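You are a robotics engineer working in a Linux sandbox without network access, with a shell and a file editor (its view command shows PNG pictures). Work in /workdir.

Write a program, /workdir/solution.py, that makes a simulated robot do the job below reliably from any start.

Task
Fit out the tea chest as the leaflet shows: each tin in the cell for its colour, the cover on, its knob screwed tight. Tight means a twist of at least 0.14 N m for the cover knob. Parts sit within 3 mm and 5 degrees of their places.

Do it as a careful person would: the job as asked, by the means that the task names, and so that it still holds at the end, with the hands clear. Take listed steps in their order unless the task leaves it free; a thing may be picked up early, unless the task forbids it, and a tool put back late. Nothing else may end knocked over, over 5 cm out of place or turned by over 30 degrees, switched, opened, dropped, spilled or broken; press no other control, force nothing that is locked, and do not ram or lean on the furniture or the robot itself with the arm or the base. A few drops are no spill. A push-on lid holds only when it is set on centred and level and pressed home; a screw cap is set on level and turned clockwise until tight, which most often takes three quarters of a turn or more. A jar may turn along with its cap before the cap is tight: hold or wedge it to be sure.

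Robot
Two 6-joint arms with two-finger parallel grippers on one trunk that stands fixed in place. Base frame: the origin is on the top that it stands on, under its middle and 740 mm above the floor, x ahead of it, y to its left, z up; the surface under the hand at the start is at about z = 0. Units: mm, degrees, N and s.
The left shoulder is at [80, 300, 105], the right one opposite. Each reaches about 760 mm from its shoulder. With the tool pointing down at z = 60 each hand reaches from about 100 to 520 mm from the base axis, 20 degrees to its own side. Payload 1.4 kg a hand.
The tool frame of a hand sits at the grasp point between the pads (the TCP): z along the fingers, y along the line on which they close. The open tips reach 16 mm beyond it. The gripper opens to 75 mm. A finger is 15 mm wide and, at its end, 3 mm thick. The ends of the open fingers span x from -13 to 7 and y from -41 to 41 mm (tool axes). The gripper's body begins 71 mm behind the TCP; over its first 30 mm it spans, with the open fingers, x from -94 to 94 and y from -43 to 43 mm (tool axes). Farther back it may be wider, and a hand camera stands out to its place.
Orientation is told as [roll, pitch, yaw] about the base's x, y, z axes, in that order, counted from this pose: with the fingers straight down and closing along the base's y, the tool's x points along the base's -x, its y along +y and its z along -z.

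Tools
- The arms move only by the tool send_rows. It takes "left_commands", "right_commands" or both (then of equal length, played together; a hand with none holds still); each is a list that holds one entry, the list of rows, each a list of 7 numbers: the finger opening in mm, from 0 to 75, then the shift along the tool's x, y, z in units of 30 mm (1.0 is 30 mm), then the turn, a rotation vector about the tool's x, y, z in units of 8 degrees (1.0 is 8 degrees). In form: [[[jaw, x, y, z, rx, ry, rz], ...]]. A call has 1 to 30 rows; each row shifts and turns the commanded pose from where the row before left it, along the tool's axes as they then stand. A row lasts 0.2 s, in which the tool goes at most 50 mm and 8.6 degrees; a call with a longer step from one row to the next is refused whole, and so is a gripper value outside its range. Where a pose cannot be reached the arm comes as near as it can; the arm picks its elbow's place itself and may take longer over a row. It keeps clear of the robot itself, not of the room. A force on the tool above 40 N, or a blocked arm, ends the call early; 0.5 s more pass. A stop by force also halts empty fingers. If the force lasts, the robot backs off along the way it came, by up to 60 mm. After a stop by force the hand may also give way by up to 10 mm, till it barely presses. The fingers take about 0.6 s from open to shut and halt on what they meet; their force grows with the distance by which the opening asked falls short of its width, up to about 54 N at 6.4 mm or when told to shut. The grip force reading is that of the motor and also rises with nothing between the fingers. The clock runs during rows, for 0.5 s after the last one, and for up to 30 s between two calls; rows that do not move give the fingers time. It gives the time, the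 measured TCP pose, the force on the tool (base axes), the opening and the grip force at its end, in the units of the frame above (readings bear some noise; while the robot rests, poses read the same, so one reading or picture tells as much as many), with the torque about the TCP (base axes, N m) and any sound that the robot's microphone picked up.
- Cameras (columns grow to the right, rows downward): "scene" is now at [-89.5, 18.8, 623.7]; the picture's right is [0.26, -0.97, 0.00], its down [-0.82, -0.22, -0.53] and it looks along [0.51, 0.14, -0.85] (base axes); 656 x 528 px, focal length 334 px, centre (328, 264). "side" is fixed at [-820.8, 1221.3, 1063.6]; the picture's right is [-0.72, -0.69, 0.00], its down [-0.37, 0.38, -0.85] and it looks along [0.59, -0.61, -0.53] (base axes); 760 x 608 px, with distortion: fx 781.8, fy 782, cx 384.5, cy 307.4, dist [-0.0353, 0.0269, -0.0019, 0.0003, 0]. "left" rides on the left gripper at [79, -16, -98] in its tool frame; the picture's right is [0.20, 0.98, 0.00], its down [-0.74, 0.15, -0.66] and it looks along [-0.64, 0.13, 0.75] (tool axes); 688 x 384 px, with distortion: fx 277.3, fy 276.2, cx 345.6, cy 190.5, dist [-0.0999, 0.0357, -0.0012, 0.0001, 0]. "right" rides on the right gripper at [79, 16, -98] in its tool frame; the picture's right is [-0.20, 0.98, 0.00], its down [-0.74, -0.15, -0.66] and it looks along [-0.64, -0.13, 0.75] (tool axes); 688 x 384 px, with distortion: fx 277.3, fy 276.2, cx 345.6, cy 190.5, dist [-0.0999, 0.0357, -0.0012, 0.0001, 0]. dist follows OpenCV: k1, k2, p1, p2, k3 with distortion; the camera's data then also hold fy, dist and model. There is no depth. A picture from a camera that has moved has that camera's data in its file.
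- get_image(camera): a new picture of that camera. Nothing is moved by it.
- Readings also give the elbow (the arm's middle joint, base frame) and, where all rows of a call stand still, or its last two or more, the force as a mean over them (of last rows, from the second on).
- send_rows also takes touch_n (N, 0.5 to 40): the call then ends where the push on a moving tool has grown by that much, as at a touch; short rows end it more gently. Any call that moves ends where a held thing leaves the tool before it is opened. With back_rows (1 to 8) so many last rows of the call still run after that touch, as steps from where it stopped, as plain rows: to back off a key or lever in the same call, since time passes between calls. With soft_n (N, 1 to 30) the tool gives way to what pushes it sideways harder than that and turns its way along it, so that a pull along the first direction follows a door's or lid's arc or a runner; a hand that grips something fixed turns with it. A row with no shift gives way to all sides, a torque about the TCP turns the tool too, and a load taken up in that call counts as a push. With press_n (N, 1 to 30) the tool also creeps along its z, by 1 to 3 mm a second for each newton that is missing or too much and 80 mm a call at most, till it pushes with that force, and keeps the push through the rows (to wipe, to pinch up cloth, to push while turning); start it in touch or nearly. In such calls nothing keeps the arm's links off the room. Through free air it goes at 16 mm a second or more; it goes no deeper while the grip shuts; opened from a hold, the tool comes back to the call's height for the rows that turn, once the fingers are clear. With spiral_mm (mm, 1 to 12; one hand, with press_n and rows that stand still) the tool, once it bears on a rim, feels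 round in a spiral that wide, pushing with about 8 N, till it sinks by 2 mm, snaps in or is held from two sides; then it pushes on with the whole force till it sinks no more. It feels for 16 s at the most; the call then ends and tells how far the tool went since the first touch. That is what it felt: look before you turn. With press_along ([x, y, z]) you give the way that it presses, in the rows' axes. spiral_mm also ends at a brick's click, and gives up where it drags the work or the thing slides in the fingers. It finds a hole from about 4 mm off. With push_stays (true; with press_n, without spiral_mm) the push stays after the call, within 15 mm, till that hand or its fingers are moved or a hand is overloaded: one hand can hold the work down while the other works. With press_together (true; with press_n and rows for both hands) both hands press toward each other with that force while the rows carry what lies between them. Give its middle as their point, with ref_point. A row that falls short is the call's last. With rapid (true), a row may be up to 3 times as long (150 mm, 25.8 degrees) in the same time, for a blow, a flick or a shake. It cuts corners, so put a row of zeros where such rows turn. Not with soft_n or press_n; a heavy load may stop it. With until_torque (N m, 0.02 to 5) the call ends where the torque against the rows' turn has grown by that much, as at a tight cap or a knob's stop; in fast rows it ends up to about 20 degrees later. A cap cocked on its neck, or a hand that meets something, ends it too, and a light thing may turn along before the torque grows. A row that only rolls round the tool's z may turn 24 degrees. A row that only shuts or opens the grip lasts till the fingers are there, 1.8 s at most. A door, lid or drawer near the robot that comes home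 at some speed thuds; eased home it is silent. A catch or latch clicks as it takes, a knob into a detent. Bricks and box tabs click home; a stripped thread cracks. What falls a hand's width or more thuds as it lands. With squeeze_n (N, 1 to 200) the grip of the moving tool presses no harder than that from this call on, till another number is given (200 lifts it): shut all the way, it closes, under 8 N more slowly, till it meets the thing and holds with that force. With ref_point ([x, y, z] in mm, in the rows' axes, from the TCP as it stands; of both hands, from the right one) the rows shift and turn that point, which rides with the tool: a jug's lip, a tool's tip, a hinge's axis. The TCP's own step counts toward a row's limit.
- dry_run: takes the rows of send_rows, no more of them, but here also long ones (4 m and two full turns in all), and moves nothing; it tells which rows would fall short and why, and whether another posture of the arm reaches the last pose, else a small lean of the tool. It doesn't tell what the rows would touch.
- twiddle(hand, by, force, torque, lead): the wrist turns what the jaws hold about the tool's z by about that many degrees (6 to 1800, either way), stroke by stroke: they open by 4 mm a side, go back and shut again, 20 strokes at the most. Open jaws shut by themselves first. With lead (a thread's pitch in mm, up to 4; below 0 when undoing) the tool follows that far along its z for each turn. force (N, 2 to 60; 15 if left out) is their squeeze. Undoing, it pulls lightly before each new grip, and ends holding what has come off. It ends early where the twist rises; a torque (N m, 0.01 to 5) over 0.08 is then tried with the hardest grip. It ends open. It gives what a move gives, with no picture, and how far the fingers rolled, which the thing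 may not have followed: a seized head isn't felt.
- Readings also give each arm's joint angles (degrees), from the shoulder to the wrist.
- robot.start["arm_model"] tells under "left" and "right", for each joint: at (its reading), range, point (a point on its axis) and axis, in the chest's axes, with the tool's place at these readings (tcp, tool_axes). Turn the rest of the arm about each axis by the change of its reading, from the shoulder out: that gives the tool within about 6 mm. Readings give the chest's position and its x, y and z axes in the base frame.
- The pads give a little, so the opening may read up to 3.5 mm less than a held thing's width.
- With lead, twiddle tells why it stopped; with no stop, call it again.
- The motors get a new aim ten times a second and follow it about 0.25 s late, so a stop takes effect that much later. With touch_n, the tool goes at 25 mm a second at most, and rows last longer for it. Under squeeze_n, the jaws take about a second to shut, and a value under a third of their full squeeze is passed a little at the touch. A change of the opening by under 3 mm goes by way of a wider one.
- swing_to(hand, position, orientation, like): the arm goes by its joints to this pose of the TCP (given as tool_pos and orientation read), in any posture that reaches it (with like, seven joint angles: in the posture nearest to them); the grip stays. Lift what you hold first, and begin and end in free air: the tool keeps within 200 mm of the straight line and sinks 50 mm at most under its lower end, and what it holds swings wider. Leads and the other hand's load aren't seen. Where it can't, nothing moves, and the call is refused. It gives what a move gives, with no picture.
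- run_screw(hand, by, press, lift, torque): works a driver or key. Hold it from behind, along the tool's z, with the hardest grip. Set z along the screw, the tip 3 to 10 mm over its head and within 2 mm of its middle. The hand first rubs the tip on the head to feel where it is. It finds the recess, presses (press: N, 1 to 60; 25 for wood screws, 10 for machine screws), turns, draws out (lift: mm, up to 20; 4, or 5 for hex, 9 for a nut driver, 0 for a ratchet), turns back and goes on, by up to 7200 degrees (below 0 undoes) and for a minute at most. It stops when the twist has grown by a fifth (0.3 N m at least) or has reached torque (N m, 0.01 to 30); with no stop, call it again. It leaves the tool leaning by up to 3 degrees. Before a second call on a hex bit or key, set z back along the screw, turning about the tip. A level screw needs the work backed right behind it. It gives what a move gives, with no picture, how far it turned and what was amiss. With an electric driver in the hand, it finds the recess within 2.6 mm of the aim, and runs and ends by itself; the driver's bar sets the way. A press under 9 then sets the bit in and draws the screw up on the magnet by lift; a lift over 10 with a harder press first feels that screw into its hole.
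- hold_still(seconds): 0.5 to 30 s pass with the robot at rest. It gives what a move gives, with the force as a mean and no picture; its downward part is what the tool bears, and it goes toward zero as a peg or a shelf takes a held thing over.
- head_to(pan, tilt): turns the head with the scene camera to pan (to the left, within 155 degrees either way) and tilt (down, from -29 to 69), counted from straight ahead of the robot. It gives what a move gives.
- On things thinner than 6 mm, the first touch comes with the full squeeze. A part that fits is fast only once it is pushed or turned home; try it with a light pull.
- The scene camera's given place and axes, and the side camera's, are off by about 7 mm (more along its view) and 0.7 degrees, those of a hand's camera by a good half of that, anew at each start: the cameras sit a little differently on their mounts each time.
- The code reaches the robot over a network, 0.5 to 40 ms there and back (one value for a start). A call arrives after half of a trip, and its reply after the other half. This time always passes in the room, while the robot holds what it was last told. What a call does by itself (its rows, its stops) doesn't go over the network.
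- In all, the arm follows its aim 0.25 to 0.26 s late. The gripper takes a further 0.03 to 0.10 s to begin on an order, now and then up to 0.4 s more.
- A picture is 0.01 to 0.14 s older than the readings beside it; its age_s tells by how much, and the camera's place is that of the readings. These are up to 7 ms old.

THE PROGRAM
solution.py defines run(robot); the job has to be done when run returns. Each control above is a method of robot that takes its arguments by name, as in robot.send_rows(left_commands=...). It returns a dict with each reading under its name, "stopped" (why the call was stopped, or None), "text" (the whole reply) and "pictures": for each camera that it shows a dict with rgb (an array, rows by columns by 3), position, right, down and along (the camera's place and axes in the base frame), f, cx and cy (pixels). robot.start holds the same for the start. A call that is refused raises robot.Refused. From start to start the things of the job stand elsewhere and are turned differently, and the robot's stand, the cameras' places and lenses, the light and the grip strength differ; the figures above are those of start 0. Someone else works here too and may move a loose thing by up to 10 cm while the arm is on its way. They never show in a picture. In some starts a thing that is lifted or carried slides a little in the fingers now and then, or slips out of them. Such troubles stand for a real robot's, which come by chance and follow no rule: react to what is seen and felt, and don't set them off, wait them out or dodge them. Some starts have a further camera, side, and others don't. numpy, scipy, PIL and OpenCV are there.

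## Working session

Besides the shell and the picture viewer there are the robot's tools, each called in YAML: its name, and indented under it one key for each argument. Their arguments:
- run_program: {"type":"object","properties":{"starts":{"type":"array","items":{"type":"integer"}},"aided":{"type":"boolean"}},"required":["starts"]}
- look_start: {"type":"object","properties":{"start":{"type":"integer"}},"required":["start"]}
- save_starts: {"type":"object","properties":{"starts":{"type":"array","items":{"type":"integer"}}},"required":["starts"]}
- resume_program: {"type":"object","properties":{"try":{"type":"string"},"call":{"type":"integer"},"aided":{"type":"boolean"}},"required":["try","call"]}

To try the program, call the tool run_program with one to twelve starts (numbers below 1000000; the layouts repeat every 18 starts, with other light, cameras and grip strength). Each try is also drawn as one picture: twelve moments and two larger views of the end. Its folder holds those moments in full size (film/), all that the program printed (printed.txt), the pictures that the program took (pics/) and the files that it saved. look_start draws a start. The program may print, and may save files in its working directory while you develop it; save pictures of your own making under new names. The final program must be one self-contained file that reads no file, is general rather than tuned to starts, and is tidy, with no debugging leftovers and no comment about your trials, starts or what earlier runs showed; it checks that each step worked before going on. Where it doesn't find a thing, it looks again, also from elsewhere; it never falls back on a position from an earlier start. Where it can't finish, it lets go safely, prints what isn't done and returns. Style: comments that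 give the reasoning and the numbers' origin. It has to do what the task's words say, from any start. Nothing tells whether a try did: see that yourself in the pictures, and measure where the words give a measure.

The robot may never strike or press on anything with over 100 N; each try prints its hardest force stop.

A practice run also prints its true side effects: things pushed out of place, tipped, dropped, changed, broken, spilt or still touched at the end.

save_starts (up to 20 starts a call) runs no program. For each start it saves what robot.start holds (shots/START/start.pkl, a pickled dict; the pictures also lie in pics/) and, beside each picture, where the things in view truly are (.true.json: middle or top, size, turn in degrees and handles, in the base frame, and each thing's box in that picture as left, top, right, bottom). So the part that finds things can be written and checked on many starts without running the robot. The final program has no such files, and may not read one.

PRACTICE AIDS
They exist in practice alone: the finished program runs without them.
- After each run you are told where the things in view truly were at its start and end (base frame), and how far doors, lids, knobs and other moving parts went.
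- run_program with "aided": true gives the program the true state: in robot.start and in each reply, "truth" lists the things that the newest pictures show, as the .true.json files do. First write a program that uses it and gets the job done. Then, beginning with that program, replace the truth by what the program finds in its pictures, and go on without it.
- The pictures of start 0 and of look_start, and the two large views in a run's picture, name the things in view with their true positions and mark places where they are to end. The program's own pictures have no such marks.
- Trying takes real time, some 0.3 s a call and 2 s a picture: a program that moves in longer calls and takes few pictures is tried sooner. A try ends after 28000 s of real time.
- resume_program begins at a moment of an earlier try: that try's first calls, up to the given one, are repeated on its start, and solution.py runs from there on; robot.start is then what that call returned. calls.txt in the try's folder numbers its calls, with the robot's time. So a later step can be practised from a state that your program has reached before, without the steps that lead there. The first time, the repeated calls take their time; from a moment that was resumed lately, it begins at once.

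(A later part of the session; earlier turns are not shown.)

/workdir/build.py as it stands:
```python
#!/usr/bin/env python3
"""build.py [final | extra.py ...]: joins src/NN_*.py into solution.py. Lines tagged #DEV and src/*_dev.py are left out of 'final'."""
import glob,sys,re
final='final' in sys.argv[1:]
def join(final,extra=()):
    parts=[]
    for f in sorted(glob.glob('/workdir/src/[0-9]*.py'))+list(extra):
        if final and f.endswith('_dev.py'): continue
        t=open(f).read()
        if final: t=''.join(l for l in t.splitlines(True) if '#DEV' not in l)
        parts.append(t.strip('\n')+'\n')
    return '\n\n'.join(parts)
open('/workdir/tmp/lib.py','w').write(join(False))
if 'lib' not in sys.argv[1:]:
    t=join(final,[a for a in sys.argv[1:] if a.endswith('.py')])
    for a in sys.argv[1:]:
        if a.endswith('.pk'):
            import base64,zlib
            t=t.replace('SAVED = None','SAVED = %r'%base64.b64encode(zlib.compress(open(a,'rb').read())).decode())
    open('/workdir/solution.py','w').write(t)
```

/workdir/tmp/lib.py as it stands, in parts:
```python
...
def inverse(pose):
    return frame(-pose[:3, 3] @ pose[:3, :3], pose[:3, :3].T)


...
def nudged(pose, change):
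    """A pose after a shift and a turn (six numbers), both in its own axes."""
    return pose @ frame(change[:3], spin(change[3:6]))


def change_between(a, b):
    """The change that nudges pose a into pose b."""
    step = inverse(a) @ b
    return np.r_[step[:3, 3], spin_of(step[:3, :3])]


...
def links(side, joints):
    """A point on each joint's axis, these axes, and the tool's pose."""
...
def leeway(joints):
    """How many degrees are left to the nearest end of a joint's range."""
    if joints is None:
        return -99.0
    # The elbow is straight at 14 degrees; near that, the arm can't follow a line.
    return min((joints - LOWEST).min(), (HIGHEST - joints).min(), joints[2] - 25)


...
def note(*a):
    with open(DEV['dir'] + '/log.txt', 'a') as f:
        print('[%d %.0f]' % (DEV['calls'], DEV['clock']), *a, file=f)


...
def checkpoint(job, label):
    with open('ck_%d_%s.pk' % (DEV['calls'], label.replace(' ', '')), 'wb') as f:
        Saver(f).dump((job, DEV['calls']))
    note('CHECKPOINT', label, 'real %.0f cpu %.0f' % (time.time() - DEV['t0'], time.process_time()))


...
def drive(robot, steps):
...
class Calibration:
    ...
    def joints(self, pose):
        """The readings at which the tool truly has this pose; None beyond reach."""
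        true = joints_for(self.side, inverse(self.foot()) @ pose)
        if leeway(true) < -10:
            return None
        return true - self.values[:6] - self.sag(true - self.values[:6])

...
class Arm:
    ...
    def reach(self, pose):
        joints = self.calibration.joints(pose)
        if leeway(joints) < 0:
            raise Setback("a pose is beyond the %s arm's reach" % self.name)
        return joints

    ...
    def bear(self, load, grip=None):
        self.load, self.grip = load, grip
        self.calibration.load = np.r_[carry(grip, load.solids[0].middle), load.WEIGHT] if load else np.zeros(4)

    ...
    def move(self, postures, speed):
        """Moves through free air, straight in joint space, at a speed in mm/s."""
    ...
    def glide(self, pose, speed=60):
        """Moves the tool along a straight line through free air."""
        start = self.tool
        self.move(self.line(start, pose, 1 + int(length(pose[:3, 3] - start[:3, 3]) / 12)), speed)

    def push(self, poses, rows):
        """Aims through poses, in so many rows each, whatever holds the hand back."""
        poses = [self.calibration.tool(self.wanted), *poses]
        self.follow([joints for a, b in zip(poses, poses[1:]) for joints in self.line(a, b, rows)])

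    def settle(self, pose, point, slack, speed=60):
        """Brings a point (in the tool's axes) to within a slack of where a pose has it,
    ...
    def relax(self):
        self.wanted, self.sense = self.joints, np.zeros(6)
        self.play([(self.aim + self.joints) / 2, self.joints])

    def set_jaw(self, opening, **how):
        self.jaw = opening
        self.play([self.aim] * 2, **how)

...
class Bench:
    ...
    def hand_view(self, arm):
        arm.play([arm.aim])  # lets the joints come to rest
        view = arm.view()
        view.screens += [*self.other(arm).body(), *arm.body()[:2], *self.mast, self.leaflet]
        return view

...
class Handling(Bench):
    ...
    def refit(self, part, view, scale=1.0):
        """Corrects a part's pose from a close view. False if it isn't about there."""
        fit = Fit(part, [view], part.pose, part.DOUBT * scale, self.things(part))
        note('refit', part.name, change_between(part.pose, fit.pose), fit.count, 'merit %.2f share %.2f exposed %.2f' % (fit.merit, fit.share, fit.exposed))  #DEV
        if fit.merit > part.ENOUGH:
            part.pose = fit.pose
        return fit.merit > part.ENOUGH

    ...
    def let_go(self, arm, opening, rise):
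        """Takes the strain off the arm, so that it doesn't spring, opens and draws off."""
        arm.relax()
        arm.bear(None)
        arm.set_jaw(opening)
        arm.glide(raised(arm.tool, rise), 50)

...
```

```bash
cd /workdir && cat > tmp/e4.py <<'EOF'
def run(robot):
    def steps(job):
        arm, knob, home = job.move.arm, job.knob, job.home
        grip = arm.grip
        def aim(yaw, h): return nudged(home, [0, 0, h, 0, 0, yaw]) @ inverse(grip)
        note([(y, round(leeway(arm.calibration.joints(aim(y, 6))))) for y in range(-120, 121, 15)])
        def state():
            axes = links(arm.side, arm.joints)[1]
            lag = arm.aim - arm.joints
            c = change_between(home, arm.tool @ grip)
            note('  knob', c.round(1), 'F', arm.force, 'M', arm.moment, 'lag', lag, 'w', arm.opening)
            return c, lag
        yaw, h, total = 0, 6, 0
        for stroke in range(12):
            while yaw > -45:
                yaw -= 15; total += 15
                arm.push([aim(yaw, h - 4)], 3)
                c, lag = state()
                h = min(h, c[2])
                if abs(lag[5]) > 2.0:
                    note('tight after', total); break
            else:
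                arm.relax(); arm.set_jaw(42)
                arm.move([arm.reach(aim(y, h)) for y in range(-30, 46, 15)], 90)
                arm.settle(aim(45, h), grip[:3, 3], 1)
                arm.set_jaw(0); yaw = 45; state()
                continue
            break
        checkpoint(job, 'tight')
        job.let_go(arm, 44, 30)
    drive(robot, steps)
EOF
./build.py tmp/e4.py runs/016_start4/ck_513_onstud.pk
```

```text
(no output)
```

resume_program:
  try: "016_start4"
  call: 513

```text
start 4: the program ran to its end; ended at 899 s after 160 calls; force stops 0; side effects: none; picture: runs/017_start4/film.png
truly, at the start (base frame, mm): long divider middle [478.0, 15.0, 27.0], turned -90.0 degrees; short divider middle [248.0, 315.0, 27.0], turned -90.0 degrees; short divider middle [293.0, 315.0, 27.0], turned -90.0 degrees; short divider middle [338.0, 315.0, 27.0], turned -90.0 degrees; breakfast tea tin middle [252.0, -454.0, 35.0], turned 116.0 degrees; ginger tea tin middle [248.0, -205.0, 43.0], turned -147.0 degrees; lemon tea tin middle [262.0, -359.0, 43.0], turned -37.0 degrees; mint tea tin middle [73.0, -116.0, 35.0], turned -175.0 degrees; jasmine tea tin middle [174.0, -160.0, 35.0], turned -28.0 degrees; earl grey tea tin middle [491.0, -151.0, 43.0], turned 75.0 degrees; berry tea tin middle [466.0, -349.0, 43.0], turned 16.0 degrees; assam tea tin middle [353.0, -267.0, 43.0], turned -106.0 degrees; chest cover middle [443.0, 307.0, 56.0], turned -90.0 degrees; cover knob middle [159.0, -116.0, 16.0], turned 15.0 degrees; prep board middle [363.0, 15.0, 11.0], turned -90.0 degrees; tea chest middle [338.0, 15.0, 33.0], turned -90.0 degrees
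truly, at the end (base frame, mm): long divider middle [338.0, 14.0, 37.0], turned -90.0 degrees; short divider middle [338.0, -42.0, 37.0], turned 180.0 degrees; short divider middle [338.0, 70.0, 37.0], turned 180.0 degrees; short divider middle [338.0, 14.0, 37.0], turned 180.0 degrees; breakfast tea tin middle [366.0, 97.0, 53.0], turned 76.0 degrees; ginger tea tin middle [366.0, 42.0, 53.0], turned -58.0 degrees; lemon tea tin middle [368.0, -14.0, 53.0], turned 80.0 degrees; mint tea tin middle [365.0, -69.0, 53.0], turned 73.0 degrees; jasmine tea tin middle [312.0, 97.0, 53.0], turned 147.0 degrees; earl grey tea tin middle [309.0, 42.0, 53.0], turned -173.0 degrees; berry tea tin middle [311.0, -14.0, 53.0], turned 112.0 degrees; assam tea tin middle [310.0, -70.0, 53.0], turned -148.0 degrees; chest cover middle [337.0, 13.0, 66.0], turned -90.0 degrees; cover knob middle [337.0, 13.0, 120.0], turned 104.0 degrees; tea chest middle [338.0, 14.0, 33.0], turned -90.0 degrees; prep board middle [363.0, 15.0, 11.0], turned -90.0 degrees
```

```bash
cd /workdir && ./lg 017 . 260
```

```text
[513 0] [(-120, -99), (-105, -6), (-90, -1), (-75, 4), (-60, 8), (-45, 12), (-30, 15), (-15, 17), (0, 18), (15, 18), (30, 16), (45, 14), (60, 10), (75, 6), (90, 1), (105, -3), (120, -8)]
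[514 707] knob [-0.8 0.2 6.1 -0 0.6 -14.5] F [-2 -3.5 -2.5] M [0.11 -0.18 0.08] lag [0.15 1.41 -1.02 0.83 0.39 0.68] w 28.3
[515 708] knob [-0.6 -0 6.1 0.2 0.4 -29.6] F [-3.6 -5.4 -1.3] M [0.33 -0.11 0.08] lag [-0 1.15 -0.61 0.44 0.08 0.54] w 28.3
[516 710] knob [-0.4 0.5 6.1 0.1 0.5 -44.1] F [-1.8 -2.3 0.2] M [-0.32 0.03 0.07] lag [0.07 1.27 -0.79 0.65 0.14 1.1] w 28.3
[520 716] settled 0 [0.42 -0.41 0.29] [0.12 0.07 -0.13]
[521 717] knob [-0.4 -0.5 5.1 0.1 0.1 45.3] F [2.74 2.81 1.88] M [-0.16 0.25 0.01] lag [-0.07 -0.16 -0.32 0.23 -0.27 -0.19] w 28.5
[522 718] knob [-0.1 -0.4 4.5 0.1 0.4 30.2] F [3.1 2.8 2.6] M [-0.05 0.21 0.05] lag [-0.15 -0.07 0.05 -0.15 0.36 0.31] w 28.5
[523 719] knob [-0.3 -0.4 4.1 -0.1 0.4 15.3] F [2 3.5 2.3] M [-0.14 0.03 0.07] lag [-0.04 -0.08 0.31 -0.34 0.52 0.49] w 28.5
[524 720] knob [-0.1 0.4 4.1 0 0.7 0.4] F [2.9 2.9 3.9] M [-0.12 0.01 0.1] lag [-0.1 0.26 -0.15 0.03 0.39 0.67] w 28.5
[525 722] knob [-0.3 1 4 0 0.5 -14.8] F [0.1 0.6 3.7] M [-0.03 -0.2 0.09] lag [0.02 1.42 -1.03 0.68 0.28 0.49] w 28.5
[526 723] knob [-0.2 0.6 3.8 0.1 0.6 -29.3] F [-2.6 -3.4 0.1] M [-0.18 -0.07 0.04] lag [-0.07 1.6 -1.34 0.97 0.18 0.94] w 28.5
[527 724] knob [-0.2 1.1 3.7 0.1 0.7 -44.4] F [-1.9 -0.9 1.] M [-0.4 0.01 0.07] lag [0.04 1.57 -1.27 0.93 0.06 0.9] w 28.5
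[539 736] settled 7 [-0.95 -1.17 -1.05] [-0.32 0.23 -0.07]
[540 737] knob [-0.8 0.1 6.7 0.2 0.5 45.1] F [0.8 1.32 -0.14] M [0 0.02 0.] lag [-0.26 -0.12 -1.3 0.69 0.11 0.34] w 28.3
[541 738] knob [-0.2 -0.2 6.3 0.1 1 30.5] F [1.6 1.2 1.9] M [0 0.09 0.08] lag [0.06 0.41 0.04 0.06 0.45 0.71] w 28.3
[542 739] knob [-0.1 0.7 6.4 0.1 1.2 15.4] F [3.3 2.7 3.9] M [-0.14 0 0.05] lag [0.21 0.76 -0.48 0.52 0.32 0.69] w 28.3
[543 740] knob [-0.1 0.2 6 0.2 1.2 0.6] F [-0.8 -0.1 1.2] M [-0.17 -0.08 0.02] lag [0.04 0.68 -0.43 0.48 0.08 0.77] w 28.3
[544 742] knob [-0.4 0.5 6 0.3 1.3 -14.5] F [-1.2 -0.4 3.2] M [-0.13 -0.08 0.04] lag [-0.04 2.3 -1.68 1.18 -0.22 0.69] w 28.3
[545 743] knob [-0.2 0.5 6 0.4 1.1 -29.3] F [-0.5 -0.8 2.5] M [-0.21 0.03 0.08] lag [-0.09 2.03 -1.28 0.81 -0.33 0.84] w 28.3
[546 744] knob [0 0.6 5.6 0.2 1.2 -44.] F [-3.4 -4.7 0.6] M [-0.06 -0.12 0.07] lag [-0.09 2.18 -1.6 1.1 -0.33 1.1] w 28.3
[551 751] settled 1 [-0.07 -0.45 0.13] [-0.29 -0.21 -0.06]
[552 752] knob [-0.4 -0.3 3.5 -0.3 0.2 45.1] F [-0.89 -0.71 0.07] M [0 0.04 0.] lag [-0.15 -0.06 -1.48 0.53 -0.18 -0.34] w 28.5
[553 753] knob [-0.2 -0.1 3.4 -0.2 0.9 30.3] F [2 -0.7 0.9] M [-0.07 0.42 0.1] lag [0.28 0.37 -0.57 0.59 0.64 0.52] w 28.5
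[554 754] knob [-0.3 -0.1 3.3 -0.1 1 15.6] F [3.4 2.5 3.7] M [-0.07 0.23 0.05] lag [0.2 0.47 -0.68 0.72 0.53 0.78] w 28.5
[555 755] knob [-0 0.2 2.9 0 0.7 0.6] F [-0.1 -1.4 -0.2] M [0.02 0.02 0.12] lag [0.12 0.34 -0.52 0.51 0.29 0.77] w 28.5
[556 756] knob [-0.5 0.6 2.9 0.1 0.5 -14.6] F [-2.4 -3.7 0.2] M [0.1 -0.11 0.04] lag [0.15 1.44 -1.03 0.5 0.19 0.68] w 28.5
[557 758] knob [-0.1 0.6 2.8 0.1 0.4 -29.5] F [-2.9 -4.4 0.4] M [-0.01 -0.12 0.05] lag [0.11 1.45 -1.07 0.49 0.08 0.74] w 28.5
[558 759] knob [-0.1 1.2 3 0.2 0.7 -44.1] F [-0.4 0.2 3.9] M [-0.38 -0.05 0.06] lag [0.12 1.64 -1.29 0.76 -0.03 1.2] w 28.5
[562 765] settled 0 [0.68 0.13 0.1] [-0.01 -0.11 -0.15]
[563 766] knob [0.5 0.1 2.7 -0.1 -0.1 45.] F [0.46 0.4 0.15] M [0.02 0.03 0.] lag [0.13 0.58 -1.66 0.81 0.28 -0.32] w 28.5
[564 767] knob [0.8 -0.5 2.3 -0 0.5 30.5] F [4.5 2.5 3.1] M [-0.09 0.23 0.1] lag [0.15 0.26 -0.42 0.23 0.46 0.62] w 28.5
[565 768] knob [0.9 -0.4 2.3 -0.1 0.4 15.6] F [3.1 2.6 3.6] M [-0.11 -0.07 0.06] lag [0.27 0.07 -0.03 -0.12 0.54 0.79] w 28.5
[566 769] knob [0.9 0.2 2.1 0.2 0.4 0.5] F [1.4 1.2 2.8] M [-0.05 0.11 0.07] lag [0.07 0.13 -0.13 -0.06 0.19 0.67] w 28.5
[567 770] knob [0.7 0.7 1.5 0 0.5 -14.4] F [-1.9 -3.5 0.4] M [-0.15 -0.12 0.01] lag [0.17 1.79 -1.78 0.9 0.3 0.89] w 28.5
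[568 772] knob [0.6 0.7 1.3 0.1 0.6 -29.] F [-2.5 -1 1.1] M [-0.26 0.02 0.04] lag [0.1 1.85 -1.81 1 0.2 1.24] w 28.5
[569 773] knob [0.5 -0 1.9 0.2 0.5 -44.3] F [0.2 0.7 5.] M [0 -0.03 0.07] lag [-0.04 1.61 -1.24 0.51 -0.03 0.8] w 28.5
[573 779] settled 0 [0.7 0.64 1.29] [0.27 -0.08 -0.06]
[574 780] knob [0.6 -0.1 -0 0.1 -0.2 45.1] F [-1.33 -1.09 -0.16] M [-0.04 -0.07 0.02] lag [0.05 1.21 -1.85 1.1 -0.38 0.06] w 28.5
[575 782] knob [0.6 -1.1 -0.1 0 0.4 30.4] F [1.2 0.9 0.2] M [-0.07 0.02 0.07] lag [0.01 0.1 -0.4 0.27 0.35 0.42] w 28.5
[576 783] knob [0.6 -0.5 -0.3 0.1 0.6 15.4] F [2.3 2.3 2.6] M [-0.13 0.02 0.08] lag [-0.02 0.35 -0.49 0.36 0.25 0.48] w 28.5
[577 784] knob [0.7 -0.1 -0.6 0 0.8 0.6] F [1.3 2.6 4.1] M [-0.17 -0.07 0.06] lag [0.12 0.54 -0.81 0.62 0.3 0.77] w 28.5
[578 785] knob [0.5 0.6 -0.8 0.2 0.8 -14.5] F [-2.4 -4 0.3] M [-0.13 -0.16 0.08] lag [0.03 2.14 -2.19 1.35 0 0.68] w 28.3
[579 786] knob [0.6 0.7 -0.7 0.4 0.5 -29.3] F [-3.1 -2.2 1.3] M [-0.07 -0.14 0.07] lag [0.01 1.64 -1.34 0.61 -0.11 0.84] w 28.3
[580 787] knob [0.5 0.8 -0.7 0.2 0.7 -44.2] F [-0.9 -0.3 2.3] M [-0.33 0.12 0.09] lag [0.02 1.9 -1.75 1.05 -0.12 1.] w 28.3
[592 799] settled 7 [2.03 0.67 2.47] [0.43 -0.25 -0.09]
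[593 801] knob [0.9 0.6 -2.4 0 -0.3 45.] F [-1.82 -2 -0.03] M [0.03 -0.09 -0.02] lag [0.11 1.14 -1.93 1.16 -0.29 0.21] w 28.5
[594 802] knob [0.7 -0.3 -2.5 0.1 0.5 30.5] F [2.4 1.1 2.] M [-0.09 0.14 0.05] lag [0.06 0.21 -0.63 0.43 0.3 0.62] w 28.5
[595 803] knob [0.6 0.2 -2.7 0.1 0.7 15.4] F [2.8 3.5 3.5] M [-0.19 0.09 0.06] lag [0.13 0.46 -0.65 0.48 0.27 0.59] w 28.5
[596 804] knob [0.7 0.9 -2.7 0.1 0.8 0.8] F [0.7 3.4 3.] M [-0.21 -0.16 0.07] lag [0.05 0.55 -0.76 0.55 0.23 1.07] w 28.5
[597 805] knob [0.5 0.9 -3 0.1 0.6 -14.4] F [-3 -3.5 0.6] M [-0.08 -0.17 0.07] lag [0.08 1.84 -1.83 1.12 0.12 0.89] w 28.5
[598 807] knob [0.5 0.8 -3.1 0.1 0.4 -29.5] F [-1.4 -2.2 0.5] M [-0.06 -0.15 0.07] lag [0.14 1.58 -1.38 0.74 0.04 0.74] w 28.3
[599 808] knob [0.3 0.6 -3 0.1 0.8 -44.2] F [-0.8 -1.8 1.] M [-0.36 0.03 0.07] lag [-0.04 1.94 -1.89 1.28 -0.08 1.] w 28.3
[606 816] settled 3 [0.21 0.07 -1.22] [-0.3 -0.19 -0.04]
[607 818] knob [0.4 0.3 -2 -0.3 0.1 45.] F [-0.28 -0.17 -0.3] M [-0.05 0.08 0.01] lag [-0.04 -0.1 -1.19 0.71 -0.03 0.18] w 28.5
[608 819] knob [0.3 0.2 -2.1 -0.3 0.7 30.4] F [3 1 5.] M [0.14 0.38 0.07] lag [0.38 0.24 -0.05 -0.01 0.8 0.72] w 28.5
[609 820] knob [0.5 0.3 -2.2 -0.2 0.7 15.7] F [0 -0.2 0.1] M [0.14 -0.07 0.03] lag [0.31 0.36 -0.26 0.14 0.68 0.99] w 28.5
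[610 821] knob [0.3 0.2 -2.1 -0.2 0.9 0.5] F [0.6 0.5 1.5] M [0 -0.02 0.07] lag [0.21 0.63 -0.63 0.52 0.45 0.77] w 28.5
[611 822] knob [0.2 0.1 -2.3 -0 0.7 -14.3] F [-3.2 -2.5 1.] M [-0.05 -0.1 0.07] lag [0.1 1.89 -1.71 0.93 0.23 0.89] w 28.5
[612 824] knob [0.3 0.1 -2.5 0.1 0.8 -29.2] F [-3 -2.3 0.5] M [-0.15 0.02 0.09] lag [0.01 1.93 -1.83 1.04 0.03 0.94] w 28.5
[613 825] knob [0.3 0.7 -2.4 0.1 0.7 -44.5] F [-1.5 -1.9 1.2] M [-0.34 0.08 0.09] lag [0.07 1.7 -1.46 0.72 -0.1 0.7] w 28.5
[618 831] settled 1 [-0.32 0 1.16] [0.12 -0.17 -0.07]
[619 832] knob [-0.6 0.2 -4.2 -0.3 -0 44.9] F [-2.35 -1.61 -0.33] M [0.03 -0.15 -0.01] lag [0.1 1.01 -1.44 0.24 -0.02 0.29] w 28.3
[620 834] knob [-1 0.4 -4 -0 0.9 30.3] F [3.4 2 3.1] M [-0.06 0.19 0.06] lag [0.3 0.22 -0.48 0.67 0.5 0.66] w 28.3
[621 835] knob [-1 0.6 -4.2 -0 1.2 15.3] F [3.5 3.3 3.5] M [-0.18 0.01 0.06] lag [0.28 0.62 -0.93 1.11 0.39 0.63] w 28.3
[622 836] knob [-0.9 0.9 -4.6 0.2 1 0.4] F [-0.2 0.6 -0.3] M [-0.2 -0.09 0.08] lag [0.16 0.48 -0.76 0.9 0.03 0.72] w 28.3
[623 837] knob [-1 1.7 -4.8 0.3 0.8 -14.5] F [-2.6 -2.2 0.4] M [-0.11 -0.15 0.03] lag [0.2 1.71 -1.61 1.14 -0.08 0.94] w 28.3
[624 838] knob [-0.9 1.5 -4.8 0.4 0.9 -29.6] F [-2.6 -3.4 -0.1] M [-0.27 -0.04 -0.03] lag [0.06 1.71 -1.58 1.09 -0.39 0.69] w 28.3
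[625 840] knob [-0.6 1.3 -4.8 0.3 0.9 -44.2] F [1.1 -1.1 2.7] M [-0.31 0.1 0.07] lag [0.02 1.74 -1.59 1.11 -0.37 1.05] w 28.3
[629 846] settled 0 [0.64 0.12 0.05] [-0.01 0.04 -0.07]
[630 847] knob [0 -0.1 -4.7 0.2 0.1 45.2] F [-1.39 -1.14 -0.15] M [0.01 0 -0.03] lag [0.12 1.44 -1.86 1.21 -0.24 -0.12] w 28.3
[631 848] knob [0.3 -0.1 -4.9 0.2 0.4 30.5] F [1.8 1.9 0.5] M [0 0.05 0.06] lag [0.06 0.06 -0 -0.03 0.22 0.66] w 28.3
[632 850] knob [0.3 -0.4 -5 0.2 0.7 15.7] F [2.6 2.7 2.9] M [-0.01 -0.05 0.07] lag [0.07 0.36 -0.51 0.42 0.2 0.83] w 28.3
[633 851] knob [0.4 0.2 -5.2 0.2 0.8 0.8] F [1 2.5 3.4] M [-0.16 -0.08 0.06] lag [0.19 0.49 -0.71 0.59 0.12 1.02] w 28.3
[634 852] knob [0 1 -5.3 0.4 0.5 -14.5] F [-0.5 -0.2 1.] M [0.04 -0.13 0.04] lag [0.07 1.74 -1.4 0.88 -0.16 0.73] w 28.3
[635 853] knob [0.5 1.4 -5.6 0.4 0.7 -29.3] F [-2.3 -0.9 0.4] M [-0.29 -0.04 0.08] lag [0.05 1.99 -1.84 1.21 -0.28 0.99] w 28.3
[636 855] knob [0.3 1.4 -5.8 0.3 0.9 -44.1] F [-3.7 -4.4 0.2] M [0 -0.09 0.08] lag [0.05 2.15 -2.07 1.5 -0.29 1.15] w 28.3
[643 863] settled 3 [0.81 -0.47 -0.6] [-0.12 -0.04 0.03]
[644 864] knob [-0.2 -0.3 -3.7 0.1 0.3 45.1] F [1.02 1.4 -0.15] M [-0.05 0.11 -0.06] lag [-0.1 -0.11 -1.64 0.8 -0.4 -0.19] w 28.3
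[645 865] knob [-0 -0.4 -3.9 0.2 1 30.4] F [2.1 2 1.5] M [-0.04 0.2 0.02] lag [0.16 0.59 -0.41 0.47 0.31 0.44] w 28.3
[646 866] knob [-0.3 0.1 -4.2 0.3 1.1 15.5] F [0.3 0.9 0.2] M [-0.01 0.01 0.06] lag [0.1 0.63 -0.55 0.66 0.09 0.61] w 28.3
[647 868] knob [-0.3 1 -4.3 0.4 1 0.7] F [1.2 0.7 -0.8] M [-0.24 -0.09 0.06] lag [0.13 0.55 -0.43 0.49 -0.06 0.9] w 28.3
[648 869] knob [-0.3 1.6 -4.8 0.5 0.7 -14.5] F [-2.6 -5.7 -0.1] M [0.07 -0.21 0.07] lag [0.15 1.81 -1.22 0.83 -0.26 0.71] w 28.3
[649 870] knob [-0.2 2 -4.6 0.4 0.7 -29.2] F [-0.8 -0.6 2.1] M [-0.09 -0.13 0.06] lag [0.18 1.81 -1.19 0.83 -0.26 1.06] w 28.3
[650 871] knob [-0.1 1.9 -4.8 0.4 0.8 -44.2] F [-1.4 -1.9 1.5] M [-0.36 -0.02 0.1] lag [0.13 1.86 -1.3 0.93 -0.38 1.02] w 28.3
[654 877] settled 0 [0.83 0.52 0.73] [0.32 -0 -0.01]
[655 878] knob [0.7 0 -6.6 0.1 -0.2 45.3] F [-0.1 0.37 0.12] M [-0.05 -0.11 0.02] lag [0.01 0.62 -1.8 1.17 -0.48 -0.16] w 28.3
[656 879] knob [0.3 0.2 -6.9 0 0.5 30.6] F [1.1 2.8 2.6] M [-0.09 -0.04 0.07] lag [0.15 0.17 -0.43 0.36 0.4 0.74] w 28.3
[657 880] knob [0.4 1.1 -7.1 0.2 0.8 15.5] F [0.7 0 -0.4] M [-0.16 -0.09 0.04] lag [0.07 0.52 -0.78 0.67 0.19 0.71] w 28.3
[658 882] knob [0.4 1.2 -7 0.3 0.9 0.7] F [2.2 3.3 3.1] M [-0.23 -0.05 0.07] lag [0.03 0.67 -0.93 0.82 0.04 0.9] w 28.3
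[659 883] knob [0.4 2 -7.5 0.4 0.6 -14.5] F [-1.8 -1.8 0.7] M [-0.18 -0.12 0.1] lag [0 2 -1.84 1.15 -0.15 0.81] w 28.3
[660 884] knob [0.6 1.9 -7.6 0.4 0.6 -29.3] F [-2.6 -4.5 0.6] M [0.27 -0.11 0.08] lag [0.02 1.9 -1.65 1 -0.25 0.96] w 28.3
[661 885] knob [0.4 1.2 -7.5 0.4 0.8 -44.1] F [-0.9 -1.4 0.5] M [-0.39 0.06 0.08] lag [-0.09 2.03 -1.79 1.22 -0.36 1.02] w 28.3
[669 894] settled 4 [-0.19 -0.3 0.2] [-0.05 0.1 -0.09]
[670 896] knob [-0.3 -0.1 -7.7 0.1 0.1 45.] F [0.48 0.78 -0.4] M [-0.06 -0.01 0.01] lag [0.1 -0.37 -1.7 0.47 0.18 0.21] w 28.3
[670 896] CHECKPOINT tight real 206 cpu 2
[673 899] END real 209 cpu 2
```

```bash
cd /workdir && cat > tmp/e4.py <<'EOF'
def run(robot):
    def steps(job):
        arm, knob, home = job.move.arm, job.knob, job.home
        grip = arm.grip
        def aim(yaw, h): return nudged(home, [0, 0, h, 0, 0, yaw]) @ inverse(grip)
        def state():
            c = change_between(home, arm.tool @ grip)
            note('  knob', c.round(1), 'F', arm.force.round(), 'M', arm.moment[2], 'lag %.2f' % (arm.aim - arm.joints)[5], 'w', arm.opening, arm.reply[arm.name + '_gripper_force'])
        yaws = [y for y in range(80, -81, -8) if leeway(arm.calibration.joints(aim(y, 6))) > 3]
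        arm.bear(None)
        def regrip(squeeze, back):
            arm.relax(); arm.set_jaw(42)
            arm.move([arm.reach(aim(y, 2)) for y in back], 200)
            arm.set_jaw(0, squeeze_n=squeeze)
        arm.set_jaw(42); arm.glide(aim(45, 2)); arm.move([arm.reach(aim(y, 2)) for y in yaws if y < 45], 200)
        for stroke in range(14):
            regrip(7, yaws[::-1])
            arm.push([aim(y, 1) for y in yaws[1:]], 1)
            state()
            if arm.moment[2] > 0.17:
                break
        checkpoint(job, 'seated')
        for sq in (7, 10, 14):
            regrip(sq, [y for y in yaws[::-1] if y <= 24])
            state()
            for y in (16, 8, 0):
                arm.push([aim(y, 1)], 3); state()
        checkpoint(job, 'tight')
        job.let_go(arm, 44, 30)
        knob.pose = home
        job.refit(knob, job.hand_view(arm))
    drive(robot, steps)
EOF
./build.py tmp/e4.py runs/017_start4/ck_670_tight.pk
```

```text
(no output)
```

resume_program:
  try: "017_start4"
  call: 670

```text
start 4: the program ran to its end; ended at 1110 s after 89 calls; force stops 0; side effects: none; picture: runs/018_start4/film.png
truly, at the start (base frame, mm): long divider middle [478.0, 15.0, 27.0], turned -90.0 degrees; short divider middle [248.0, 315.0, 27.0], turned -90.0 degrees; short divider middle [293.0, 315.0, 27.0], turned -90.0 degrees; short divider middle [338.0, 315.0, 27.0], turned -90.0 degrees; breakfast tea tin middle [252.0, -454.0, 35.0], turned 116.0 degrees; ginger tea tin middle [248.0, -205.0, 43.0], turned -147.0 degrees; lemon tea tin middle [262.0, -359.0, 43.0], turned -37.0 degrees; mint tea tin middle [73.0, -116.0, 35.0], turned -175.0 degrees; jasmine tea tin middle [174.0, -160.0, 35.0], turned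 -28.0 degrees; earl grey tea tin middle [491.0, -151.0, 43.0], turned 75.0 degrees; berry tea tin middle [466.0, -349.0, 43.0], turned 16.0 degrees; assam tea tin middle [353.0, -267.0, 43.0], turned -106.0 degrees; chest cover middle [443.0, 307.0, 56.0], turned -90.0 degrees; cover knob middle [159.0, -116.0, 16.0], turned 15.0 degrees; prep board middle [363.0, 15.0, 11.0], turned -90.0 degrees; tea chest middle [338.0, 15.0, 33.0], turned -90.0 degrees
truly, at the end (base frame, mm): long divider middle [338.0, 14.0, 37.0], turned -90.0 degrees; short divider middle [337.0, -42.0, 37.0], turned 180.0 degrees; short divider middle [338.0, 70.0, 37.0], turned 180.0 degrees; short divider middle [338.0, 14.0, 37.0], turned 180.0 degrees; breakfast tea tin middle [366.0, 96.0, 53.0], turned 76.0 degrees; ginger tea tin middle [366.0, 42.0, 53.0], turned -58.0 degrees; lemon tea tin middle [368.0, -15.0, 53.0], turned 80.0 degrees; mint tea tin middle [364.0, -69.0, 53.0], turned 73.0 degrees; jasmine tea tin middle [312.0, 97.0, 53.0], turned 147.0 degrees; earl grey tea tin middle [309.0, 42.0, 53.0], turned -174.0 degrees; berry tea tin middle [310.0, -14.0, 53.0], turned 112.0 degrees; assam tea tin middle [310.0, -70.0, 53.0], turned -148.0 degrees; chest cover middle [337.0, 14.0, 66.0], turned -90.0 degrees; cover knob middle [337.0, 14.0, 117.0], turned 59.0 degrees; tea chest middle [338.0, 14.0, 33.0], turned -90.0 degrees; prep board middle [363.0, 15.0, 11.0], turned -90.0 degrees
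```

```bash
cd /workdir && ./lg 018 . 260
```

```text
[678 915] knob [0.5 1.3 -1.3 0 -0.2 -71.9] F [-2 -4 -0.] M 0.1 lag 0.56 w 29.3 8.9
[683 929] knob [0.2 1.4 -1 0.3 -0 -72.1] F [-3 -4 -1.] M 0.07 lag 0.26 w 29.1 9.0
[688 943] knob [0.9 1.5 -2.5 0.5 -0.2 -71.8] F [-2 -3 1.] M 0.1 lag 0.56 w 29.3 6.6
[693 957] knob [0.9 1.5 -2.6 0.3 -0.4 -71.7] F [-2 -5 -1.] M 0.09 lag 0.76 w 29.4 6.5
[698 970] knob [1 0.2 -1.7 0.1 -0.5 -71.7] F [1 -1 0.] M 0.06 lag 0.66 w 29.3 4.0
[703 985] knob [0.9 0.6 -2.6 0.2 -0.6 -71.7] F [0 0 -1.] M 0.04 lag 0.76 w 29.4 6.8
[708 999] knob [0.9 1.2 -2.9 0.2 -0.6 -71.8] F [-3 -4 -0.] M 0.04 lag 0.76 w 29.4 7.0
[713 1012] knob [1.5 -1.1 -1.6 -0.2 -0.6 -71.2] F [-2 -3 -1.] M 0.09 lag 1.16 w 29.6 5.9
[718 1026] knob [2.4 -3.9 -2.2 -0.4 -1.5 -70.8] F [-5 -4 0.] M 0.17 lag 1.46 w 29.6 8.4
[723 1040] knob [1.7 -1.7 -2.4 -0.2 -1.1 -71.3] F [-1 -2 0.] M 0.08 lag 1.06 w 29.6 4.5
[728 1054] knob [1.8 -1.3 -2.6 -0.1 -1.2 -71.] F [-3 -4 0.] M 0.14 lag 1.36 w 29.6 7.2
[733 1068] knob [1.2 -0.8 -3.7 -0.2 -1.1 -71.3] F [-1 -3 -0.] M 0.19 lag 1.16 w 29.6 7.0
[733 1068] CHECKPOINT seated real 249 cpu 2
[737 1076] knob [1 0.6 -2.7 -0 -0.8 23.9] F [-2 -2 -1.] M 0.0 lag -0.08 w 29.3 6.6
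[738 1077] knob [0.9 0.2 -2.9 -0.1 -0.2 17.] F [2 2 1.] M 0.13 lag 1.29 w 29.4 7.1
[739 1078] knob [0 -0 -3 -0.2 0.2 8.7] F [-1 0 -0.] M 0.05 lag 0.97 w 29.4 7.0
[740 1080] knob [0.6 -0.2 -3 -0.1 0 1.2] F [-1 -0 0.] M 0.17 lag 1.45 w 29.3 6.0
[744 1089] knob [1.2 -0.3 -2.6 -0.1 -0.8 24.2] F [-1 -1 -0.] M 0.02 lag -0.03 w 29.1 10.4
[745 1090] knob [0.4 0.1 -2.5 -0.1 -0.1 17.4] F [3 2 1.] M 0.15 lag 1.69 w 29.3 10.6
[746 1091] knob [-0.1 0 -2.6 -0.1 0.1 9.] F [3 3 2.] M 0.12 lag 1.27 w 29.3 9.9
[747 1092] knob [0 0.1 -3 -0.2 0 1.4] F [-1 -0 -0.] M 0.21 lag 1.65 w 29.3 10.4
[751 1102] knob [1.3 -0.6 -1.2 -0.1 -0.3 24.1] F [-2 -2 -0.] M -0.04 lag -0.12 w 29.1 9.9
[752 1103] knob [1.1 -0.9 -1.3 -0.2 -0 17.1] F [2 2 1.] M 0.16 lag 1.29 w 29.3 10.8
[753 1104] knob [0.5 -0.8 -1.3 -0.3 0.3 9.3] F [-0 0 -1.] M 0.12 lag 1.48 w 29.3 11.0
[754 1105] knob [1.4 -0.6 -1.2 -0.3 0.1 1.1] F [0 -0 2.] M 0.17 lag 1.36 w 29.1 10.0
[754 1105] CHECKPOINT tight real 318 cpu 3
[759 1109] refit knob [-0.55 -0.64 0.26 -0.02 -0.92 -0.01] 46 merit 0.88 share 0.88 exposed 0.79
[759 1109] END real 327 cpu 3
```

```bash
cd /workdir && cat > tmp/e4.py <<'EOF'
def run(robot):
    def steps(job):
        arm, knob, home = job.move.arm, job.knob, job.home
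        grip = inverse(job.move.hold)
        def aim(yaw, h): return nudged(home, [0, 0, h, 0, 0, yaw]) @ inverse(grip)
        def state(y):
            c = change_between(home, arm.tool @ grip)
            note('  knob', y, c.round(1), 'F', arm.force.round(), 'M', arm.moment[2], 'lag %.2f' % (arm.aim - arm.joints)[5], 'w', arm.opening, arm.reply[arm.name + '_gripper_force'])
        arm.relax(); arm.set_jaw(42, squeeze_n=200)
        arm.settle(aim(24, 0), grip[:3, 3], 1)
        arm.set_jaw(0)
        state(24)
        for y in range(23, -8, -1):
            arm.push([aim(y, 0)], 2); state(y)
            if arm.moment[2] > 1.3: break
        job.let_go(arm, 44, 30)
    drive(robot, steps)
EOF
./build.py tmp/e4.py runs/018_start4/ck_754_tight.pk
```

```text
(no output)
```

resume_program:
  try: "018_start4"
  call: 754

```text
start 4: the program ran to its end; ended at 1144 s after 39 calls; force stops 0; side effects: none; picture: runs/019_start4/film.png
truly, at the start (base frame, mm): long divider middle [478.0, 15.0, 27.0], turned -90.0 degrees; short divider middle [248.0, 315.0, 27.0], turned -90.0 degrees; short divider middle [293.0, 315.0, 27.0], turned -90.0 degrees; short divider middle [338.0, 315.0, 27.0], turned -90.0 degrees; breakfast tea tin middle [252.0, -454.0, 35.0], turned 116.0 degrees; ginger tea tin middle [248.0, -205.0, 43.0], turned -147.0 degrees; lemon tea tin middle [262.0, -359.0, 43.0], turned -37.0 degrees; mint tea tin middle [73.0, -116.0, 35.0], turned -175.0 degrees; jasmine tea tin middle [174.0, -160.0, 35.0], turned -28.0 degrees; earl grey tea tin middle [491.0, -151.0, 43.0], turned 75.0 degrees; berry tea tin middle [466.0, -349.0, 43.0], turned 16.0 degrees; assam tea tin middle [353.0, -267.0, 43.0], turned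 -106.0 degrees; chest cover middle [443.0, 307.0, 56.0], turned -90.0 degrees; cover knob middle [159.0, -116.0, 16.0], turned 15.0 degrees; prep board middle [363.0, 15.0, 11.0], turned -90.0 degrees; tea chest middle [338.0, 15.0, 33.0], turned -90.0 degrees
truly, at the end (base frame, mm): long divider middle [338.0, 14.0, 37.0], turned -91.0 degrees; short divider middle [337.0, -42.0, 37.0], turned 179.0 degrees; short divider middle [338.0, 70.0, 37.0], turned 179.0 degrees; short divider middle [338.0, 14.0, 37.0], turned 180.0 degrees; breakfast tea tin middle [366.0, 96.0, 53.0], turned 76.0 degrees; ginger tea tin middle [366.0, 42.0, 53.0], turned -58.0 degrees; lemon tea tin middle [367.0, -15.0, 53.0], turned 80.0 degrees; mint tea tin middle [363.0, -70.0, 53.0], turned 73.0 degrees; jasmine tea tin middle [312.0, 97.0, 53.0], turned 146.0 degrees; earl grey tea tin middle [309.0, 42.0, 53.0], turned -174.0 degrees; berry tea tin middle [310.0, -14.0, 53.0], turned 111.0 degrees; assam tea tin middle [309.0, -70.0, 53.0], turned -149.0 degrees; chest cover middle [337.0, 14.0, 66.0], turned -91.0 degrees; cover knob middle [337.0, 14.0, 117.0], turned 50.0 degrees; tea chest middle [337.0, 14.0, 33.0], turned -91.0 degrees; prep board middle [363.0, 15.0, 11.0], turned -90.0 degrees
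```

```bash
cd /workdir && ./lg 019 . 260
```

```text
[758 1110] settled 1 [-0.16 -0.63 1.24] [0.01 -0.15 0.06]
[759 1111] knob 24 [-1 -1.1 -0.8 -0.1 0.1 24.] F [1 1 -0.] M -0.07 lag -0.27 w 28.3 51.9
[760 1112] knob 23 [-1.2 -0.1 -1.2 -0.1 0.1 23.8] F [2 3 1.] M 0.09 lag 1.04 w 28.3 52.2
[761 1113] knob 22 [-1 0.1 -1.6 0 0.2 23.3] F [3 2 3.] M 0.25 lag 1.62 w 28.3 51.5
[762 1114] knob 21 [-1.3 0.5 -1.7 0.2 0.4 22.6] F [2 0 0.] M 0.3 lag 1.89 w 28.3 51.9
[763 1115] knob 20 [-1.3 0.3 -1.5 0.1 0.4 21.9] F [2 2 0.] M 0.25 lag 2.17 w 28.3 51.7
[764 1116] knob 19 [-1.3 0.4 -1.4 0 0.4 20.9] F [1 4 1.] M 0.29 lag 2.15 w 28.3 52.1
[765 1117] knob 18 [-1.3 -0 -1.5 0.1 0.5 19.9] F [2 3 2.] M 0.27 lag 2.13 w 28.3 51.6
[766 1118] knob 17 [-1.4 0.1 -1.6 0.1 0.6 19.2] F [3 2 1.] M 0.28 lag 2.40 w 28.3 52.2
[767 1119] knob 16 [-1 0.2 -1.8 0.1 0.5 18.] F [-0 -1 1.] M 0.26 lag 2.28 w 28.3 52.0
[768 1120] knob 15 [-1.2 0.7 -1.6 0.1 0.7 16.8] F [1 -0 0.] M 0.25 lag 2.15 w 28.3 51.5
[769 1120] knob 14 [-1.2 0.6 -1.5 0.1 0.7 15.7] F [1 0 0.] M 0.27 lag 2.02 w 28.3 51.6
[770 1121] knob 13 [-1 0.2 -1.7 0.1 0.6 15.5] F [-0 -2 1.] M 0.44 lag 2.70 w 28.3 51.9
[771 1122] knob 12 [-1.1 0.3 -1.5 0.2 0.6 15.4] F [1 0 0.] M 0.49 lag 3.57 w 28.3 52.7
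[772 1123] knob 11 [-1 0.3 -1.6 0.2 0.6 15.1] F [3 0 0.] M 0.63 lag 4.24 w 28.3 52.1
[773 1124] knob 10 [-0.9 -0.2 -1.6 0.2 0.6 14.4] F [2 -2 0.] M 0.7 lag 4.52 w 28.3 52.1
[774 1125] knob 9 [-0.8 0 -1.8 0.3 0.5 13.5] F [2 -1 0.] M 0.71 lag 4.59 w 28.5 52.3
[775 1126] knob 8 [-0.9 0.1 -1.3 0.2 0.6 12.8] F [5 1 1.] M 0.7 lag 4.96 w 28.5 51.6
[776 1127] knob 7 [-0.6 0.5 -1.9 0.3 0.5 12.] F [2 -2 -0.] M 0.77 lag 5.14 w 28.5 52.0
[777 1128] knob 6 [-0.4 -0.3 -1.4 0.3 0.6 11.4] F [6 3 3.] M 0.92 lag 5.41 w 28.5 52.3
[778 1129] knob 5 [-0.6 0.3 -1.8 0.3 0.7 10.7] F [1 -1 0.] M 0.91 lag 5.78 w 28.5 52.1
[779 1130] knob 4 [-0.7 0 -1.8 0.2 0.7 9.7] F [1 -2 -0.] M 0.83 lag 5.75 w 28.5 51.8
[780 1131] knob 3 [-0.3 0.4 -1.8 0.3 0.6 8.] F [0 -2 0.] M 0.72 lag 5.12 w 28.7 52.7
[781 1132] knob 2 [-0.1 0.5 -1.9 0.3 0.5 6.3] F [-0 -2 0.] M 0.65 lag 4.50 w 28.7 52.3
[782 1133] knob 1 [-0.1 0.6 -1.5 0.5 0.5 5.5] F [3 1 2.] M 0.7 lag 4.67 w 28.7 52.2
[783 1134] knob 0 [0.3 -0.1 -1.5 0.5 0.5 4.5] F [2 -1 1.] M 0.72 lag 4.54 w 28.7 52.3
[784 1135] knob -1 [0.5 0.1 -1.5 0.4 0.5 3.5] F [1 1 0.] M 0.65 lag 4.61 w 28.7 52.3
[785 1136] knob -2 [0.2 0.4 -1.3 0.4 0.5 2.] F [3 0 2.] M 0.68 lag 4.08 w 28.5 52.2
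[786 1137] knob -3 [0.7 0.4 -2 0.4 0.4 1.1] F [-1 -3 -0.] M 0.63 lag 4.26 w 28.5 52.3
[787 1138] knob -4 [1.3 0.2 -1.8 0.3 0.3 -1.2] F [-0 -2 1.] M 0.32 lag 2.93 w 28.7 52.0
[788 1138] knob -5 [1.7 0.4 -1.5 0.3 0.3 -2.7] F [1 -1 -0.] M 0.31 lag 2.51 w 28.5 51.3
[789 1139] knob -6 [2 0.4 -1.4 0.3 0.2 -3.4] F [-2 -3 0.] M 0.35 lag 2.78 w 28.5 51.7
[790 1140] knob -7 [2.2 0.4 -1.2 0.3 -0.3 -4.5] F [-2 -3 0.] M 0.36 lag 2.66 w 28.5 52.2
[793 1144] END real 71 cpu 1
```

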